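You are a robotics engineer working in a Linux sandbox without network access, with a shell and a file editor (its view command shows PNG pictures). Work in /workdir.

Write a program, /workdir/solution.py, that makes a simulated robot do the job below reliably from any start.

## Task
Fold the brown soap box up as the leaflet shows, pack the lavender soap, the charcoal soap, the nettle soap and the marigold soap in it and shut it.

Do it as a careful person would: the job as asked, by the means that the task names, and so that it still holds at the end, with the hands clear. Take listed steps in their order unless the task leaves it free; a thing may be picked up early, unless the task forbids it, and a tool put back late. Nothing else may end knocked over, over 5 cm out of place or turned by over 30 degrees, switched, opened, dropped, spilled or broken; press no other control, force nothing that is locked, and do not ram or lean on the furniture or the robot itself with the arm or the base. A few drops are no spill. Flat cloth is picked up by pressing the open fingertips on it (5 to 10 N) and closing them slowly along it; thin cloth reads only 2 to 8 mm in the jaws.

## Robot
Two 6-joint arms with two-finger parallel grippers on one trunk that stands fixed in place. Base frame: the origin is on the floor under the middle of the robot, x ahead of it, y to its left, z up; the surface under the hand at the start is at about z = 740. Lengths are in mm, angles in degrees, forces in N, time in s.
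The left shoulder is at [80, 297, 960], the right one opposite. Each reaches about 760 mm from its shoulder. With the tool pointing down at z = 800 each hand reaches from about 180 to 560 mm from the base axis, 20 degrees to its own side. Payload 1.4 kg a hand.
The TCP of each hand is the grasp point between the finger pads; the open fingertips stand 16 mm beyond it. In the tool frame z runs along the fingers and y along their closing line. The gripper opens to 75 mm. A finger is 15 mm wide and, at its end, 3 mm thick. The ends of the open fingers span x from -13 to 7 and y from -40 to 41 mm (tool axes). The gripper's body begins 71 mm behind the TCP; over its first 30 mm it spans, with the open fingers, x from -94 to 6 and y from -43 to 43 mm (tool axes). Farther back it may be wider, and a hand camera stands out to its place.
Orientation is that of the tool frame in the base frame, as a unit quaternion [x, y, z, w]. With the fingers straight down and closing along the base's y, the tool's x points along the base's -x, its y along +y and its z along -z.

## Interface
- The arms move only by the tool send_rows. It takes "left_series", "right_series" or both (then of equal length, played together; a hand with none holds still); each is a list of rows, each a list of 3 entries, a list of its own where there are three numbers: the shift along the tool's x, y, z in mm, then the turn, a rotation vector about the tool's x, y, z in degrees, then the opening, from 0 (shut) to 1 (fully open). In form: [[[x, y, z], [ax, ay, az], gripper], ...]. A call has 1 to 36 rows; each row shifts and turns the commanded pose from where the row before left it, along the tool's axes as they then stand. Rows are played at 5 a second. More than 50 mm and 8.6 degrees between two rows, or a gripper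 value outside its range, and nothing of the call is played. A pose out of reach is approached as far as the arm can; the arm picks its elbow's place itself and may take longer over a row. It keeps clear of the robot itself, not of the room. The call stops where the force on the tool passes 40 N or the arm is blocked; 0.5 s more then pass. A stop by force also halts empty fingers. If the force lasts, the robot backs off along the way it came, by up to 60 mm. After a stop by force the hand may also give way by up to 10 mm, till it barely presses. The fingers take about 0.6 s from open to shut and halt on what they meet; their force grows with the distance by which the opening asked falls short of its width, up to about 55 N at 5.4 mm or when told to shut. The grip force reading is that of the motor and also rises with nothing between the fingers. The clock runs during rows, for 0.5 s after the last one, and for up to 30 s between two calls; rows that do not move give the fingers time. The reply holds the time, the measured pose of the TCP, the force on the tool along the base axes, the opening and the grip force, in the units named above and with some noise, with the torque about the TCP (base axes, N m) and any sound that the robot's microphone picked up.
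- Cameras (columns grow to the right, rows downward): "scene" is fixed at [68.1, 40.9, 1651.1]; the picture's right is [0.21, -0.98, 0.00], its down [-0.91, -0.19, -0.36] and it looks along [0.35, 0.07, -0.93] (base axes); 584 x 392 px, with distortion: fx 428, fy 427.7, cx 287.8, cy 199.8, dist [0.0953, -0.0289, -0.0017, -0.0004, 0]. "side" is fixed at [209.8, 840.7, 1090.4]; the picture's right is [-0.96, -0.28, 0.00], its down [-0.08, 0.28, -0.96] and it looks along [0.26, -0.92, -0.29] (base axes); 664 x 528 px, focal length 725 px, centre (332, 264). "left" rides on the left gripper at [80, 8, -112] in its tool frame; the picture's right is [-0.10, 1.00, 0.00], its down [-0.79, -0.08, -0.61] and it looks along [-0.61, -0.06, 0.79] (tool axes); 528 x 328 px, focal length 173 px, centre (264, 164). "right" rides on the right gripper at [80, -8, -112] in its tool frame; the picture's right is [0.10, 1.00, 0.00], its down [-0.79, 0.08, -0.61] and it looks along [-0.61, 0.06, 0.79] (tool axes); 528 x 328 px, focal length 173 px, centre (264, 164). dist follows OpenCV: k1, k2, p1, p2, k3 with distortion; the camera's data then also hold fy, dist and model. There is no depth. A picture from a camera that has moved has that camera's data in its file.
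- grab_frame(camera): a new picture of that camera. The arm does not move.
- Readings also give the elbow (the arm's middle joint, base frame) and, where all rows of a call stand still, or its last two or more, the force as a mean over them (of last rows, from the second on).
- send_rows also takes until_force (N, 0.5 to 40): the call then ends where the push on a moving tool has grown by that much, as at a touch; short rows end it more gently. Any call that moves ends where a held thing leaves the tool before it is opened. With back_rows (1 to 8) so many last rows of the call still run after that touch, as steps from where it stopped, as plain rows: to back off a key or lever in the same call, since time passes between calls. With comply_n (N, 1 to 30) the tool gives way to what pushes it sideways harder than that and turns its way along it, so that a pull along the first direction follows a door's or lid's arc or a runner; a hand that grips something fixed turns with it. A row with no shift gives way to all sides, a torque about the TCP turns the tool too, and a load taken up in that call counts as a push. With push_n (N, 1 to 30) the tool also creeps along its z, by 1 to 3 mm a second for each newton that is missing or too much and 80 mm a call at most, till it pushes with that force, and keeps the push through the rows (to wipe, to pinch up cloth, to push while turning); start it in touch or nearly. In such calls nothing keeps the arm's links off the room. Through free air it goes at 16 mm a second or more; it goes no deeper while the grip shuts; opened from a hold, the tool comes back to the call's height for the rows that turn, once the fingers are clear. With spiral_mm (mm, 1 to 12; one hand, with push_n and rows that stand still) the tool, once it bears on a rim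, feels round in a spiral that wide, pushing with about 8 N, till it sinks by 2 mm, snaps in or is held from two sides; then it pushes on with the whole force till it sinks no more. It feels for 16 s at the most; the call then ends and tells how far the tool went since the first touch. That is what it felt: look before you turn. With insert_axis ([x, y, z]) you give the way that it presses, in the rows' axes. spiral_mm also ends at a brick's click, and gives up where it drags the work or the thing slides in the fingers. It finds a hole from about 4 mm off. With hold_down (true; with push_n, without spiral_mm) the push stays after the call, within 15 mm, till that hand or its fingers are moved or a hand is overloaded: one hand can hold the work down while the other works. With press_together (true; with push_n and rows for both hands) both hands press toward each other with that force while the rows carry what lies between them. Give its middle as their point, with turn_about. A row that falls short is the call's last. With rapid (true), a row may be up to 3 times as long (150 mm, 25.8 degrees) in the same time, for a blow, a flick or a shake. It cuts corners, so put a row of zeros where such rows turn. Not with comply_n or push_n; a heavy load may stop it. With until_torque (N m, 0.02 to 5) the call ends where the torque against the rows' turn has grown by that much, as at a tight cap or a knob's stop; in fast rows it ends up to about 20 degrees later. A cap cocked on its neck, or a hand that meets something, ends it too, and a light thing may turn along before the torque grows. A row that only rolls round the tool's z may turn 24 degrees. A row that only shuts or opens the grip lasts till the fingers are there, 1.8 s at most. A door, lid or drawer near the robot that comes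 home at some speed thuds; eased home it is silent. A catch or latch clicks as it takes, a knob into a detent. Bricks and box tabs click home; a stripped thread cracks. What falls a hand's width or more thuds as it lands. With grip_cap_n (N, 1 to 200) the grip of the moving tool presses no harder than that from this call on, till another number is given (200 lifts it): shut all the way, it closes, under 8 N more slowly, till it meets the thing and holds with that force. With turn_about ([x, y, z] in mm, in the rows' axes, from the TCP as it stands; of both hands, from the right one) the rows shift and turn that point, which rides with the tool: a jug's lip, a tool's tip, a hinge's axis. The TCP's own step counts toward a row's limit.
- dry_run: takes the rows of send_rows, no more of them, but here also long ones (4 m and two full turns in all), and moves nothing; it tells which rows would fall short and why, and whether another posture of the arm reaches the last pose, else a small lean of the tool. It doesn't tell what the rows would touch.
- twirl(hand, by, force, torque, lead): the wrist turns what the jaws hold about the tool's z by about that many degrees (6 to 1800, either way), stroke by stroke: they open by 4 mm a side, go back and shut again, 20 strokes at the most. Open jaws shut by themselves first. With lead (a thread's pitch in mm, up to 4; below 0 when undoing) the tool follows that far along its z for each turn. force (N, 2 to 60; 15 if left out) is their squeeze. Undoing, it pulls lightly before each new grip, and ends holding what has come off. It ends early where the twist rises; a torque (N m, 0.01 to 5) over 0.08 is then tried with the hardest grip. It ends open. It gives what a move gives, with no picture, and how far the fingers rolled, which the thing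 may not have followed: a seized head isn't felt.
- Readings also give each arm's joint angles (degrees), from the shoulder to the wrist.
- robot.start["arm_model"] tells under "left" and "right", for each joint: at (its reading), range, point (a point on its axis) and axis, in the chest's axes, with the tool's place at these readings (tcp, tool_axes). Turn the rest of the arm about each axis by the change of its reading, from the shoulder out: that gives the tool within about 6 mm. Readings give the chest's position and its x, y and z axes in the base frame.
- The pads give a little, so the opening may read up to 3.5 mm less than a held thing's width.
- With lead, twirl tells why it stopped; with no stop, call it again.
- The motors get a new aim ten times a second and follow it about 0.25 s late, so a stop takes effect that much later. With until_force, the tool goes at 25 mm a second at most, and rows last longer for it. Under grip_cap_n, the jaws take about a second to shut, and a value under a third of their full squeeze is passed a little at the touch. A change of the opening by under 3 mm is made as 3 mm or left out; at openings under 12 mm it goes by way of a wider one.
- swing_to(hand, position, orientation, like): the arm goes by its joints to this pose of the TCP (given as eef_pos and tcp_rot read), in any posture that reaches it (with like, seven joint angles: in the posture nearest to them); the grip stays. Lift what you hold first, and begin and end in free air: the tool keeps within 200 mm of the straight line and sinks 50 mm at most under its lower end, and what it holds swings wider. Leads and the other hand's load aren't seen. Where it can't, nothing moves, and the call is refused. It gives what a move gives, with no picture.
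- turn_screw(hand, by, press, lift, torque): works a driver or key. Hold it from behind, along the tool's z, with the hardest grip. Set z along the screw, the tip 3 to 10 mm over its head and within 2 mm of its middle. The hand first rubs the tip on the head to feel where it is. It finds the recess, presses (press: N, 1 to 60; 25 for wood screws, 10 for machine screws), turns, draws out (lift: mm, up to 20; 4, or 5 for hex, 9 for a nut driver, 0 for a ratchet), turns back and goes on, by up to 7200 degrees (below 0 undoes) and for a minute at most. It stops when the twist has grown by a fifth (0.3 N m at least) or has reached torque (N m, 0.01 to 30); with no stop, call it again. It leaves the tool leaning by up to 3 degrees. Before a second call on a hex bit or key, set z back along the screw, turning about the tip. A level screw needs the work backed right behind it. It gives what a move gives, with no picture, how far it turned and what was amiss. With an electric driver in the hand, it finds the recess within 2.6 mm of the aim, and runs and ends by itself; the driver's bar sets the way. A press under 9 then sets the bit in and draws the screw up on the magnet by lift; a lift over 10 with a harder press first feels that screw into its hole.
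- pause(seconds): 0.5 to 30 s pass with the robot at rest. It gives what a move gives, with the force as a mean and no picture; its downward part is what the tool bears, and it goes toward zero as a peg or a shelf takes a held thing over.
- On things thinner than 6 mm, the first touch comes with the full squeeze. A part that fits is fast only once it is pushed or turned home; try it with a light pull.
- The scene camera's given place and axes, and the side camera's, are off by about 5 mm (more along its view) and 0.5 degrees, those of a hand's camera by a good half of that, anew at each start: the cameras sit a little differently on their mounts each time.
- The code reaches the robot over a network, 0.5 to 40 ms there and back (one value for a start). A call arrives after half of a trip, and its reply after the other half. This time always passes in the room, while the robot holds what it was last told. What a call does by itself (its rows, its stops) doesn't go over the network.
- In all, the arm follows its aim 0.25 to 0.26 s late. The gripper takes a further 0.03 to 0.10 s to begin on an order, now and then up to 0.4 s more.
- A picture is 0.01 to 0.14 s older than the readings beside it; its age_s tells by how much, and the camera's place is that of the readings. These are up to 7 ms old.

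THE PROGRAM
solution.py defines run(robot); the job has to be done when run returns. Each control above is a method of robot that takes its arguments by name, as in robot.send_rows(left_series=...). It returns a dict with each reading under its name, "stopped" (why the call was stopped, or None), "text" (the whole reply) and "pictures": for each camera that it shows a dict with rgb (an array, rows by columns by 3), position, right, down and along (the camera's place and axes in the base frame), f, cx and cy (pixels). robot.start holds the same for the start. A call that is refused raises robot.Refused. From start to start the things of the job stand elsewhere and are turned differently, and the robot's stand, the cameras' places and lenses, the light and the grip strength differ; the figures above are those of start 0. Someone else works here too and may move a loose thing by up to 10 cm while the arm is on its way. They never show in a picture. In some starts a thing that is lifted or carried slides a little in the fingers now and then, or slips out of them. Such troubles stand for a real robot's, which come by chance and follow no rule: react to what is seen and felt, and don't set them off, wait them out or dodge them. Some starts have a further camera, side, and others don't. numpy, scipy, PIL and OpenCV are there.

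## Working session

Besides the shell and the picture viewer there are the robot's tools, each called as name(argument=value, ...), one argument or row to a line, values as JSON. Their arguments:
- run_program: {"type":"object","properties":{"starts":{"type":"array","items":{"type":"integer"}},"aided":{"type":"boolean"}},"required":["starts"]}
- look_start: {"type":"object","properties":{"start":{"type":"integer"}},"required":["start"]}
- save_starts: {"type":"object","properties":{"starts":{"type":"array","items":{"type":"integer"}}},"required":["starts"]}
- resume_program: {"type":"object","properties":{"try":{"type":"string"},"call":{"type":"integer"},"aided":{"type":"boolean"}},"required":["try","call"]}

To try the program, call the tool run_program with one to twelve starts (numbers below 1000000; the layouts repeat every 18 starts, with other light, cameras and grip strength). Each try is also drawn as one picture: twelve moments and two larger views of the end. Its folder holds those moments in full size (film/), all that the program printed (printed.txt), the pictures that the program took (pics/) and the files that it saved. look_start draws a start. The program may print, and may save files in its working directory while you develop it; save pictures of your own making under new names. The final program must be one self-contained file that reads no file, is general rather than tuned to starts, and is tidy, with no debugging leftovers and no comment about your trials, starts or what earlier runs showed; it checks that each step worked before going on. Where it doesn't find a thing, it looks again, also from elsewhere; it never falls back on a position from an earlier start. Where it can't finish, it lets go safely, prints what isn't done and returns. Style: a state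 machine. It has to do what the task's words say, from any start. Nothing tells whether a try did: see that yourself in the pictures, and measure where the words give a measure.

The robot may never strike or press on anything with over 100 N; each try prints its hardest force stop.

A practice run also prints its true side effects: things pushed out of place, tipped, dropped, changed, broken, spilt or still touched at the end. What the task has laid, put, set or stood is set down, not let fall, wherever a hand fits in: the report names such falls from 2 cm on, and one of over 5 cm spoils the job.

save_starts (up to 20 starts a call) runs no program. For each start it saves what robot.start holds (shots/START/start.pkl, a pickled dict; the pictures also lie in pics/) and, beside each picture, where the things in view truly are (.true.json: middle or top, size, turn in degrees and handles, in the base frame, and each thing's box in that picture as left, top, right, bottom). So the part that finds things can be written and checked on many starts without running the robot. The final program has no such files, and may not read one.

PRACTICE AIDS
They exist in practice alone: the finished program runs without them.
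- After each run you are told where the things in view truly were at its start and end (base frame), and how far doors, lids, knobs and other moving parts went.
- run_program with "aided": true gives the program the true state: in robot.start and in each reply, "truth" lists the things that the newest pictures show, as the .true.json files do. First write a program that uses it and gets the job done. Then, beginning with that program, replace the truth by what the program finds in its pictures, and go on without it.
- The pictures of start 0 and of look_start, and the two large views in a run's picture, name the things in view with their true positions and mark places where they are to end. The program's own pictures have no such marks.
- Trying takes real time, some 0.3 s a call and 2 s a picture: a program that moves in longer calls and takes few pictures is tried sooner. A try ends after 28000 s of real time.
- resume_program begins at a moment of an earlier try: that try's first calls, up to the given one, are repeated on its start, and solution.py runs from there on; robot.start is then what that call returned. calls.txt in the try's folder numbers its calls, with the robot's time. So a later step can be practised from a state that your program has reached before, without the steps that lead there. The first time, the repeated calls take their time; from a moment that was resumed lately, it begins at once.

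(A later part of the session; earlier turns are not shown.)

```bash
cd /workdir; ls; wc -l src/*
```

```text
__pycache__
dev.py
e.py
lab.py
last.sh
mk.sh
mont.py
old
outs.sh
ov.py
pics
runs
shots
show.py
solution.py
src
start0
sub.py
tab.py
ts.py
tt.py
v
vb.sh
verb.txt
   119 src/a_geom.py
   161 src/b_arm.py
   110 src/c_view.py
   177 src/d_box.py
   111 src/d_soap.py
   187 src/d_track.py
   186 src/e_rig.py
   159 src/f_setup.py
   290 src/g_fold.py
   125 src/h_soap.py
   166 src/i_shut.py
   197 src/j_main.py
   176 src/y_dev.py
  2164 total
```

```bash
cd /workdir; cat src/a_geom.py src/b_arm.py
```

```text
import re

import cv2
import numpy as np
from scipy.ndimage import map_coordinates
from scipy.optimize import least_squares
from scipy.spatial.transform import Rotation

TABLE = 740.0
UP = np.array([0.0, 0.0, 1.0])


class Trouble(Exception):
    """A step did not work."""


# ---------------------------------------------------------------- geometry

def vec(*values):
    return np.array(values, float)


def sin(degrees):
    return np.sin(np.radians(degrees))


def cos(degrees):
    return np.cos(np.radians(degrees))


def bearing(x, y):
    return np.degrees(np.arctan2(y, x))


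def wrap(degrees, period=360.0):
    return (degrees + period / 2) % period - period / 2


def rot(degrees):
    """The matrix of a rotation vector."""
    return cv2.Rodrigues(np.radians(np.array(degrees, float)))[0]


def unrot(matrix):
    return Rotation.from_matrix(matrix).as_rotvec(degrees=True)


def yaw(degrees):
    return rot([0, 0, degrees])


def orient(heading, pitch=0.0, roll=0.0):
    """Tool pointing down, its slanted side (-x) toward the heading.

    The fingertips lead along the heading by pitch, and to its left by roll.
    """
    return yaw(heading) @ rot([0, -pitch, 0]) @ rot([roll, 0, 0]) @ np.diag([-1.0, 1.0, -1.0])


UPPER_ARM, FOREARM, WRIST = 264.0, vec(-60, 0, 245), 74.0
HAND = vec(44, 0, 166.3)
JOINT_LOW = vec(-148, -88, 20, -88, 2, -118)
JOINT_HIGH = vec(173, 118, 175, 88, 178, 118)
JOINT_STIFFNESS = vec(78, 78, 78, 11, 11, 11)  # N m per radian


def shoulder(side):
    """side is 1 for the left arm and -1 for the right one."""
    return vec(60, 300 * side, 960)


def chain(side, q):
    """The joints' places and axes, and the tool's rotation."""
    R = yaw(-side * q[0])
    places, axes = [shoulder(side), shoulder(side) + R @ [20, 0, 0]], [-side * UP]
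    for angle, link in zip(q[1:4], (UP * UPPER_ARM, FOREARM, UP * WRIST)):
        axes.append(R[:, 1])
        R = R @ rot([0, angle, 0])
        places.append(places[-1] + R @ link)
    axes.append(-side * R[:, 0])
    R = R @ rot([side * (90 - q[4]), 0, 0]) @ yaw(-side * q[5])
    return np.array(places + places[-1:]), np.array(axes + [-side * R[:, 2]]), R


def forward(side, q):
    """Joint angles to the pose of the TCP."""
    places, _, R = chain(side, q)
    return places[-1] + R @ HAND, R


def lead(side, q, point, force):
    """How far the soft joints' command must lead for a point of the tool to exert a force."""
    places, axes, R = chain(side, q)
    levers = (places[-1] + R @ (HAND + point) - places) / 1000
    return np.degrees((np.cross(levers, force) * axes).sum(1) / JOINT_STIFFNESS)


def inverse(side, p, R):
    """Joint angles for a pose of the TCP; the elbow is straight where it is too far."""
    w = p - R @ HAND - shoulder(side)
    swing = bearing(w[0], w[1])
    Q = yaw(-swing) @ R
    z = Q[:, 2]
    dip = bearing(z[0], -z[2])
    out, up = np.hypot(w[0], w[1]) - 20 - WRIST * cos(dip), w[2] + WRIST * sin(dip)
    a, b = UPPER_ARM, np.linalg.norm(FOREARM)
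    c = np.clip(np.hypot(out, up), 30, a + b - 1e-6)
    q2 = 90 - bearing(out, up) - np.degrees(np.arccos((a * a + c * c - b * b) / (2 * a * c)))
    q3 = 180 - np.degrees(np.arccos((a * a + b * b - c * c) / (2 * a * b))) + bearing(FOREARM[2], -FOREARM[0])
    x = vec(-sin(dip), 0, -cos(dip))
    spin = bearing(Q[:, 0] @ x, Q[:, 0] @ np.cross(z, x))
    lean = np.degrees(np.arcsin(np.clip(z[1], -1, 1)))
    return vec(-side * swing, q2, q3, dip + 90 - q2 - q3, 90 + side * lean, -side * spin)


def slack(q):
    """Degrees left to the nearest joint stop."""
    return min((q - JOINT_LOW).min(), (JOINT_HIGH - q).min())


# ---------------------------------------------------------------- arms

OPENING = 75.0
TIP = 16.0
ELBOW_BEND = 50.0  # with a straighter elbow the force readings are poor
SHELF = 148.0  # x of the robot's own front
HAND_HULL = np.array([(0, 41, 16), (0, -41, 16), (6, 62, -60), (6, -62, -60), (-94, 43, -71), (-94, -43, -71),
                      (100, 0, -112)], float)


class Aim:
    """A waypoint: where a point of the tool is to be, how the tool is turned, and what it exerts there."""

    def __init__(self, place, R, gap=None, point=(0, 0, TIP), force=(0, 0, 0)):
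        self.place, self.R, self.gap = np.array(place, float), R, gap
        self.point, self.force = np.array(point, float), np.array(force, float)
        self.trim = np.zeros(6)

    @property
    def tcp(self):
        return self.place - self.R @ self.point

    def toward(self, other, t):
        here = self.tcp + self.R @ other.point
        aim = Aim(here + (other.place - here) * t, self.R @ rot(unrot(self.R.T @ other.R) * t), other.gap,
                  other.point, self.force + (other.force - self.force) * t)
        return aim.trimmed(self.trim + (other.trim - self.trim) * t)

    def trimmed(self, trim):
        """The same waypoint with the joints' commands offset."""
        aim = Aim(self.place, self.R, self.gap, self.point, self.force)
        aim.trim = trim
        return aim

    def shifted(self, by, gap=None, force=(0, 0, 0)):
        return Aim(self.place + by, self.R, gap, self.point, force)


class Arm:
    """One arm. Poses are true ones: the errors of the readings are taken out."""

    def __init__(self, name, reply):
        self.name = name
        self.side = 1 if name == "left" else -1
        self.joint_error = np.zeros(6)
        self.base_error = np.zeros(3)
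        self.read(reply)
        self.gap = OPENING
        self.sent = self.motor_pose
        self.aim = Aim(*self.pose, point=(0, 0, 0))
        picture = reply["pictures"][name]
        p, R = self.motor_pose
        self.eye = R.T @ (np.array(picture["position"]) - p), R.T @ camera_axes(picture)
        self.eye_shift = np.zeros(3)
        self.eye_turn = np.zeros(3)

    def read(self, reply):
        self.motor_pose = (np.array(reply[self.name + "_eef_pos"], float),
                           Rotation.from_quat(reply[self.name + "_tcp_rot"]).as_matrix())
        self.width = reply[self.name + "_width"]
        self.force = np.array(reply[self.name + "_force"], float)

    def true(self, motor_pose):
        p, R = forward(self.side, inverse(self.side, *motor_pose) + self.joint_error)
        return p + self.base_error, R

    def joints(self, p, R):
        return inverse(self.side, p - self.base_error, R) - self.joint_error

    @property
    def pose(self):
        return self.true(self.motor_pose)

    def target(self, aim):
        """Joint angles for a waypoint; far from the shoulder the tool leans, as little as will do."""
        out = aim.place - shoulder(self.side)
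        axis = np.cross(out, UP) / np.hypot(out[0], out[1])

        def leaning(lean):
            R = rot(axis * lean) @ aim.R
            q = self.joints(aim.place - R @ aim.point, R)
            return q, q[3] < JOINT_HIGH[3] - 7 and q[2] > ELBOW_BEND

        low = next((lean for lean in range(0, 70, 4) if leaning(lean)[1]), 70) - 4
        if low < 0:
            return leaning(0)[0]
        for step in (2, 1, 0.5, 0.25, 0.125):
            low += step * (not leaning(low + step)[1])
        return leaning(low + 0.125)[0]

    def command(self, aim):
        q = self.target(aim)
        return q + lead(self.side, q, aim.point, aim.force) + aim.trim

    def point(self, on_tool):
        p, R = self.pose
        return p + R @ on_tool

    def corrected(self, limit):
        """The trim that takes up what the arm lags behind its aim, worth a push of limit N at the most."""
        aim = self.aim
        trim = aim.trim + self.target(aim) - inverse(self.side, *self.motor_pose)
        return trim * min(1.0, limit / (np.abs(trim / vec(0.4, 0.4, 0.3, 1.3, 1.0, 0.5)).max() + 1e-9))

    def miss(self):
        return np.linalg.norm(self.point(self.aim.point) - self.aim.place)

    def clear(self, q):
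        """Whether the hand keeps off the robot's own front with these joint angles."""
        p, R = forward(self.side, q)
        hull = p + HAND_HULL @ R.T
        return ((hull[:, 0] > SHELF + 27) | (hull[:, 2] > 852)).all()

    def stride(self, joints, step, turn):
        """The number of rows that a run of joint angles needs."""
        poses = [forward(self.side, q) for q in joints]
        load = max(max(np.linalg.norm(b[0] - a[0]) / step, np.linalg.norm(unrot(a[1].T @ b[1])) / turn)
                   for a, b in zip(poses, poses[1:]))
        return max(1, int(np.ceil(load * (len(poses) - 1))))

    def rows(self, way, step=40.0, turn=8.0):
        """Rows along straight lines through the waypoints."""
        rows, gap = [], self.gap
        for aim in way:
            gap = gap if aim.gap is None else aim.gap
            count = self.stride([self.command(self.aim.toward(aim, t)) for t in np.linspace(0, 1, 5)], step, turn)
            rows += [(self.command(self.aim.toward(aim, t)), gap) for t in np.arange(1, count + 1) / count]
            self.aim = aim
        return rows

    def swing_rows(self, way):
        """Rows through the waypoints that move the joints evenly, for free air."""
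        rows, q, gap = [], inverse(self.side, *self.sent), self.gap
        for aim in way:
            gap = gap if aim.gap is None else aim.gap
            end = np.clip(self.command(aim), JOINT_LOW + 1, JOINT_HIGH - 1)
            count = self.stride(np.linspace(q, end, 7), 45, 8)
            rows += [(joints, gap) for joints in np.linspace(q, end, count + 1)[1:]]
            q, self.aim = end, aim
        return rows

    def series(self, rows):
        """The rows as send_rows takes them; the arm notes them as sent."""
        series = []
        for q, self.gap in rows:
            p, R = forward(self.side, np.clip(q, JOINT_LOW + 0.5, JOINT_HIGH - 0.5))
            p0, R0 = self.sent
            shift, spin = R0.T @ (p - p0), unrot(R0.T @ R)
            shift *= min(1.0, 49.5 / (np.linalg.norm(shift) + 1e-9))
            spin *= min(1.0, 8.5 / (np.linalg.norm(spin) + 1e-9))
            series.append([shift.tolist(), spin.tolist(), float(np.clip(self.gap / OPENING, 0, 1))])
            self.sent = p0 + R0 @ shift, R0 @ rot(spin)
        return series

    def camera(self, picture):
        """True place and axes of the hand camera for one of its pictures."""
        R = camera_axes(picture) @ self.eye[1].T
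        p, R = self.true((np.array(picture["position"]) - R @ self.eye[0], R))
        return p + R @ (self.eye[0] + self.eye_shift), R @ rot(self.eye_turn) @ self.eye[1]
```

```bash
cd /workdir; cat src/c_view.py src/d_box.py
```

```text
# ---------------------------------------------------------------- pictures

def camera_axes(picture):
    axes = np.column_stack([picture[key] for key in ("right", "down", "along")])
    return Rotation.from_matrix(axes).as_matrix()


class View:
    """A picture, its camera, and its colours relative to the bare table's."""

    def __init__(self, picture, place=None):
        self.picture = picture
        self.position, self.axes = place or (np.array(picture["position"], float), camera_axes(picture))
        rgb = cv2.GaussianBlur(np.asarray(picture["rgb"], np.float32), (0, 0), 0.6) + 4
        self.height, self.width = rgb.shape[:2]
        grey = rgb.mean(2)
        warm = np.log(rgb[..., 0] / rgb[..., 2])
        green = np.log(rgb[..., 1] / np.sqrt(rgb[..., 0] * rgb[..., 2]))
        bright = grey > np.percentile(grey, 50)
        counts, edges = np.histogram(warm[bright], np.arange(-0.5, 1.5, 0.02))
        counts = counts * (edges[:-1] < np.percentile(warm[bright], 45))
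        table = bright & (abs(warm - edges[np.convolve(counts, np.ones(5), "same").argmax()] - 0.01) < 0.08)
        self.grey = grey / np.median(grey[table])
        self.warm = warm - np.median(warm[table])
        self.green = green - np.median(green[table])

    def local(self, points):
        return (np.asarray(points, float) - self.position) @ self.axes

    def pixels(self, local):
        """Pixels of points given in the camera's axes."""
        c = self.picture
        depth = np.maximum(local[..., 2], 1.0)
        x, y = local[..., 0] / depth, local[..., 1] / depth
        if c.get("dist") is not None:
            k1, k2, p1, p2, k3 = c["dist"]
            r2 = np.minimum(x * x + y * y, 1.5)
            gain = 1 + k1 * r2 + k2 * r2 ** 2 + k3 * r2 ** 3
            x, y = (x * gain + 2 * p1 * x * y + p2 * (r2 + 2 * x * x),
                    y * gain + p1 * (r2 + 2 * y * y) + 2 * p2 * x * y)
        return np.stack([c["f"] * x + c["cx"], c.get("fy", c["f"]) * y + c["cy"]], -1)

    def project(self, points):
        return self.pixels(self.local(points))

    def shows(self, pixels, border=3):
        x, y = pixels[..., 0], pixels[..., 1]
        return (x > border) & (x < self.width - 1 - border) & (y > border) & (y < self.height - 1 - border)

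    def plan(self, image, xs, ys, z):
        """An image laid out on the level z: rows go along x, columns along y."""
        points = np.stack(np.broadcast_arrays(xs[:, None], ys[None], z), -1)
        pixels = self.project(points).astype(np.float32)
        return cv2.remap(image.astype(np.float32), pixels[..., 0], pixels[..., 1], cv2.INTER_LINEAR)

    def cardness(self):
        """1 on card, -1 on what is plainly something else, 0 where it is too dark to tell."""
        card = np.clip((self.warm - 0.28) / 0.1, -1, 1)
        card = np.minimum(card, np.clip((1.05 - self.warm) / 0.1, -1, 1))
        card = np.minimum(card, np.clip((0.22 - abs(self.green)) / 0.05, -1, 1))
        return card * (self.grey > 0.33)


def sample(image, pixels):
    return map_coordinates(image, [pixels[..., 1], pixels[..., 0]], order=1, mode="nearest")


def peak(strength, places):
    """Place and height of each row's strongest response, between the samples."""
    best = strength.argmax(1)
    near = np.clip(best[:, None] + np.arange(-2, 3), 0, len(places) - 1)
    weight = np.take_along_axis(strength, near, 1).clip(1e-6) ** 2
    return (weight * places[near]).sum(1) / weight.sum(1), strength.max(1)


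def normals(view, points, along, outward):
    """Pixels of edge points, and the edges' outward normals in the picture."""
    pixels = view.project(points)
    run = view.project(points + along) - pixels
    normal = np.column_stack([-run[:, 1], run[:, 0]]) / (np.linalg.norm(run, axis=1)[:, None] + 1e-9)
    return pixels, normal * np.sign(((view.project(points + outward) - pixels) * normal).sum(1))[:, None]


# Outlines of an open finger in the tool frame: two ends, and the way out of the finger.
FINGER_EDGES = [((-7.8, 37.5, 11.2), (-20.3, 37.5, -4.8), (0, -1, 0)),
                ((-20.3, 37.5, -4.8), (-33.6, 37.5, -26.8), (0, -1, 0)),
                ((8, 40.3, 11.2), (8, 43.5, -6.8), (0, 1, 0)),
                ((8, 43.5, -9.8), (8, 56.4, -40.8), (0, 1, 0))]


def find_eye_shift(arm, pictures):
    """How far the hand camera sits off its given place, from the open fingers' outline."""
    edges = np.array([np.array(edge) * [1, sign, 1] for edge in FINGER_EDGES for sign in (1, -1)])
    a, b, outward = np.repeat(edges, 9, 0).transpose(1, 0, 2)
    points = a + (b - a) * np.tile(np.linspace(0.1, 0.9, 9), len(edges))[:, None]
    view = View(pictures[0], arm.eye)
    grey = np.mean([View(picture).grey for picture in pictures], 0)
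    shift = np.zeros(3)
    for reach in (14, 10, 6, 4, 3):
        pixels, normal = normals(view, points - shift, (b - a) / 50, outward)
        steps = np.arange(-reach - 1, reach + 1.1, 0.5)
        line = sample(grey, pixels[:, None] + normal[:, None] * steps[:, None])
        rise = line[:, 4:] - line[:, :-4]
        rough = peak(rise / (line[:, :-4] + 0.15), steps[2:-2])[0]
        found = pixels + normal * peak(rise * (abs(steps[2:-2] - rough[:, None]) < 2.2), steps[2:-2])[0][:, None]
        shift = least_squares(lambda s: ((view.project(points - s) - found) * normal).sum(1), shift,
                              loss="cauchy", f_scale=max(0.4, reach / 6)).x
    return shift


# ---------------------------------------------------------------- the box
# Box frame: the origin is on the table under the middle of the base, u points to the lid, v to its left.

CARD = 2.6
SIDE_V, END_U, EAR_U, WALL = 91.4, 74.1, 70.8, 39.3
TOP_U, INNER_U, LID_U, FLAP_U, WING_V = -113.4, -120.3, 113.4, 251.0, 86.3

# The left half of the flat blank's outline, from the inner wall to the tuck flap.
HALF_BLANK = [(-157.5, 0), (-157.5, 32), (-160.5, 33), (-160.5, 67), (-157.5, 68), (-157.5, 85.9), (-121.4, 88.7),
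              (-121.4, 118.7), (-101.5, 128.7), (-71, 128.7), (-71, 130.7), (71, 130.7), (71, 128.7),
              (97.5, 128.7), (117.3, 118.7), (117.3, 86.3), (119.2, 86.3), (126.2, 100.3), (139.3, 110.4),
              (154.4, 118), (233.5, 118), (245.3, 87.1), (251, 86.3), (251, 82.6), (282.8, 70.4), (282.8, 0)]


def mirrored(half):
    return np.array(half + [(u, -v) for u, v in half[::-1] if v], float)


BLANK = mirrored(HALF_BLANK)


def rim(polygon, spacing=3.0):
    """Points along a clockwise outline, with its direction and outward normal there."""
    points, along = [], []
    for a, b in zip(polygon, np.roll(polygon, -1, 0)):
        length = np.linalg.norm(b - a)
        for t in np.arange(3, length - 2.99, spacing):
            points.append(a + (b - a) * t / length)
            along.append((b - a) / length)
    points, along = (np.pad(x, ((0, 0), (0, 1))) for x in (points, along))
    return points, along, np.cross(UP, along)


def panels():
    """Name: parent, flat outline, a point of the crease, and the axis that the panel folds about."""
    table = {
        "base": (None, [(-END_U, 0), (-END_U, 90), (END_U, 90), (END_U, 0)], 0, 0),
        "front": ("base", [(TOP_U, 0), (TOP_U, 88.7), (-END_U, 88.7), (-END_U, 0)], -END_U, 1),
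        "top": ("front", [(INNER_U, 0), (INNER_U, 88.7), (TOP_U, 88.7), (TOP_U, 0)], TOP_U, 1),
        "inner": ("top", HALF_BLANK[:6] + [(INNER_U, 88.7), (INNER_U, 0)], INNER_U, 1),
        "back": ("base", [(END_U, 0), (END_U, 88.7), (LID_U, 88.7), (LID_U, 0)], END_U, -1),
        "lid": ("back", [(LID_U, 0), (LID_U, WING_V), (FLAP_U, WING_V), (FLAP_U, 0)], LID_U, -1),
        "flap": ("lid", [(FLAP_U, 0)] + HALF_BLANK[-3:], FLAP_U, -1)}
    table = {name: (parent, mirrored(half), vec(u, 0, CARD / 2), vec(0, sign, 0))
             for name, (parent, half, u, sign) in table.items()}
    for side, hand in ((1, "left"), (-1, "right")):
        for name, parent, outline, u, v, axis in (
                ("side", "base", [(-71, SIDE_V), (-71, 130.7), (71, 130.7), (71, SIDE_V)], 0, SIDE_V, (side, 0, 0)),
                ("front ear", hand + " side", [(-121.4, 94)] + HALF_BLANK[7:10] + [(-71, 94)], -EAR_U, 0, (0, 1, 0)),
                ("back ear", hand + " side", [(71, 94)] + HALF_BLANK[12:15] + [(117.3, 94)], EAR_U, 0, (0, -1, 0)),
                ("wing", "lid", HALF_BLANK[16:22], 0, WING_V, (side, 0, 0))):
            outline = np.array(outline[::side], float) * [1, side]
            table[hand + " " + name] = parent, outline, vec(u, v * side, CARD / 2), vec(*axis)
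    return table


PANELS = panels()


class Box:
    """Where the box lies and how far each panel is folded."""

    def __init__(self, x, y, heading):
        self.x, self.y, self.heading = x, y, heading
        self.folds = dict.fromkeys(PANELS, 0.0)
        self.fixed = {"base"}  # the panels that cannot turn any more

    @property
    def pose(self):
        return vec(self.x, self.y, self.heading)

    def outline(self):
        """The corners of the flat blank in the base frame."""
        return self.at(np.pad(BLANK, ((0, 0), (0, 1))))

    def at(self, points):
        return np.asarray(points, float) @ yaw(self.heading).T + [self.x, self.y, TABLE]

    def local(self, points):
        return (np.asarray(points, float) - [self.x, self.y, TABLE]) @ yaw(self.heading)

    def frames(self, folds=None):
        """For each panel the turn and shift that take its flat points to the base frame."""
        folds = {**self.folds, **(folds or {})}
        frames = {None: (yaw(self.heading), vec(self.x, self.y, TABLE))}
        for name, (parent, _, point, axis) in PANELS.items():
            (R, t), turn = frames[parent], rot(axis * folds[name])
            frames[name] = R @ turn, R @ (point - turn @ point) + t
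        return frames


def lid_rise(box):
    """The angle at which the middle of the lid stands over the back crease."""
    turn, shift = box.frames()["lid"]
    u, _, z = box.local(turn @ vec(182, 0, CARD / 2) + shift)
    return bearing(u - END_U, z - CARD / 2)


def find_blank(views):
    """The flat blank's rough place, by laying its shape over the table seen from above."""
    cell = 4.0
    xs, ys = np.arange(-150, 1100, cell), np.arange(-750, 750, cell)
    card = np.clip(sum(view.plan(view.cardness(), xs, ys, TABLE + CARD) for view in views), -1, 1)
    best = None
    for heading in np.arange(-180, 180, 2.0):
        corners = (BLANK @ yaw(heading)[:2, :2].T / cell + 80)[:, ::-1]
        shape = cv2.fillPoly(np.zeros((161, 161), np.uint8), [np.int32(corners * 16)], 1, shift=4)
        border = cv2.dilate(shape, np.ones((9, 9), np.uint8)) - shape
        pattern = shape / shape.sum() - 0.6 * border / border.sum()
        score = cv2.matchTemplate(card, pattern.astype(np.float32), cv2.TM_CCORR) / 1.6
        i, j = np.unravel_index(score.argmax(), score.shape)
        if best is None or score[i, j] > best[0]:
            best = score[i, j], Box(xs[i + 80], ys[j + 80], heading)
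    return best


def place_camera(view, box, rough):
    """Moves the view's camera so that the flat blank's outline fits; tells whether it did."""
    points, along, outward = rim(BLANK)
    clear = ~((abs(points[:, 1]) < 98) & (abs(abs(points[:, 0]) - 119) < 4))
    turn = yaw(box.heading)
    points, along, outward = box.at(points[clear]), along[clear] @ turn.T, outward[clear] @ turn.T
    if rough:
        card = cv2.GaussianBlur(view.cardness().astype(np.float32), (0, 0), 2)
        probes = [view.local(points[::3] + outward[::3] * d) for d in (-12, 12)]

        def fit(spin):
            inside, outside = (view.pixels(probe @ rot(spin)) for probe in probes)
            return ((sample(card, inside) - sample(card, outside)) * view.shows(inside) * view.shows(outside)).sum()

        grid = np.arange(-10, 10.1, 2)
        view.axes = view.axes @ rot(max(((a, b, c) for a in grid for b in grid for c in (-6, -3, 0, 3, 6)), key=fit))
    for reach in (16, 12, 8, 5, 3, 2, 2):
        edge = points + np.outer(((view.position - points) * outward).sum(1) < 0, UP * CARD)
        pixels, normal = normals(view, edge, along, outward)
        steps = np.arange(-reach - 3, reach + 3.1, 0.5)
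        line = pixels[:, None] + normal[:, None] * steps[:, None]
        warm, grey = sample(view.warm, line), sample(view.grey, line)
        plausible = (warm[:, :-12] > 0.3) & (warm[:, :-12] < 1) & (warm[:, 12:] < 0.25) & (grey[:, 12:] > 0.45)
        offset, strength = peak((warm[:, 4:-8] - warm[:, 8:-4]) * plausible, steps[6:-6])
        good = (strength > 0.12) & view.shows(pixels) & (view.local(edge)[:, 2] > 20)
        if good.sum() < 80:
            return False
        found, local = (pixels + normal * offset[:, None])[good], view.local(edge[good])

        def misses(x):
            return ((view.pixels((local - x[:3]) @ rot(x[3:] / 4)) - found) * normal[good]).sum(1)

        result = least_squares(lambda x: np.r_[misses(x), x * 0.03], np.zeros(6), loss="cauchy",
                               f_scale=max(0.5, reach / 4), max_nfev=8)
        view.position, view.axes = view.position + view.axes @ result.x[:3], view.axes @ rot(result.x[3:] / 4)
    return (abs(misses(result.x)) < 0.5).sum() > max(130, 0.75 * good.sum())


def calibrate(arms, box, sightings):
    """Fits both arms' errors and the blank's place to the sightings (arm, picture, camera on the box)."""
    eye_shifts = [arm.eye_shift for arm in arms]
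    start = vec(box.x, box.y, box.heading)
    spread = np.r_[np.tile([0.5, 0.6, 0.7, 5, 4, 4, 20, 20, 20, 0.7, 0.7, 0.7, 0.35, 0.35, 0.35], 2), 10, 10, 2]

    def misses(x):
        box.x, box.y, box.heading = start + x[30:]
        out = [x / spread]
        for arm, eye_shift, own in zip(arms, eye_shifts, x[:30].reshape(2, 15)):
            arm.joint_error, arm.base_error = own[:6].copy(), own[6:9].copy()
            arm.eye_shift, arm.eye_turn = eye_shift + own[9:12], own[12:].copy()
            usual = vec(380, 100 * arm.side, 820), orient(0)
            out.append((arm.true(usual)[0] - usual[0]) / 6)
        for arm, picture, (position, axes) in sightings:
            p, R = arm.camera(picture)
            out += [(p - box.at(position)) / 0.7, unrot(R @ (yaw(box.heading) @ axes).T) / 0.17]
        return np.concatenate(out)

    rest = misses(least_squares(misses, np.zeros(33), x_scale=spread, loss="soft_l1", max_nfev=25).x)
    return np.sqrt(np.mean(rest[39:] ** 2))
```

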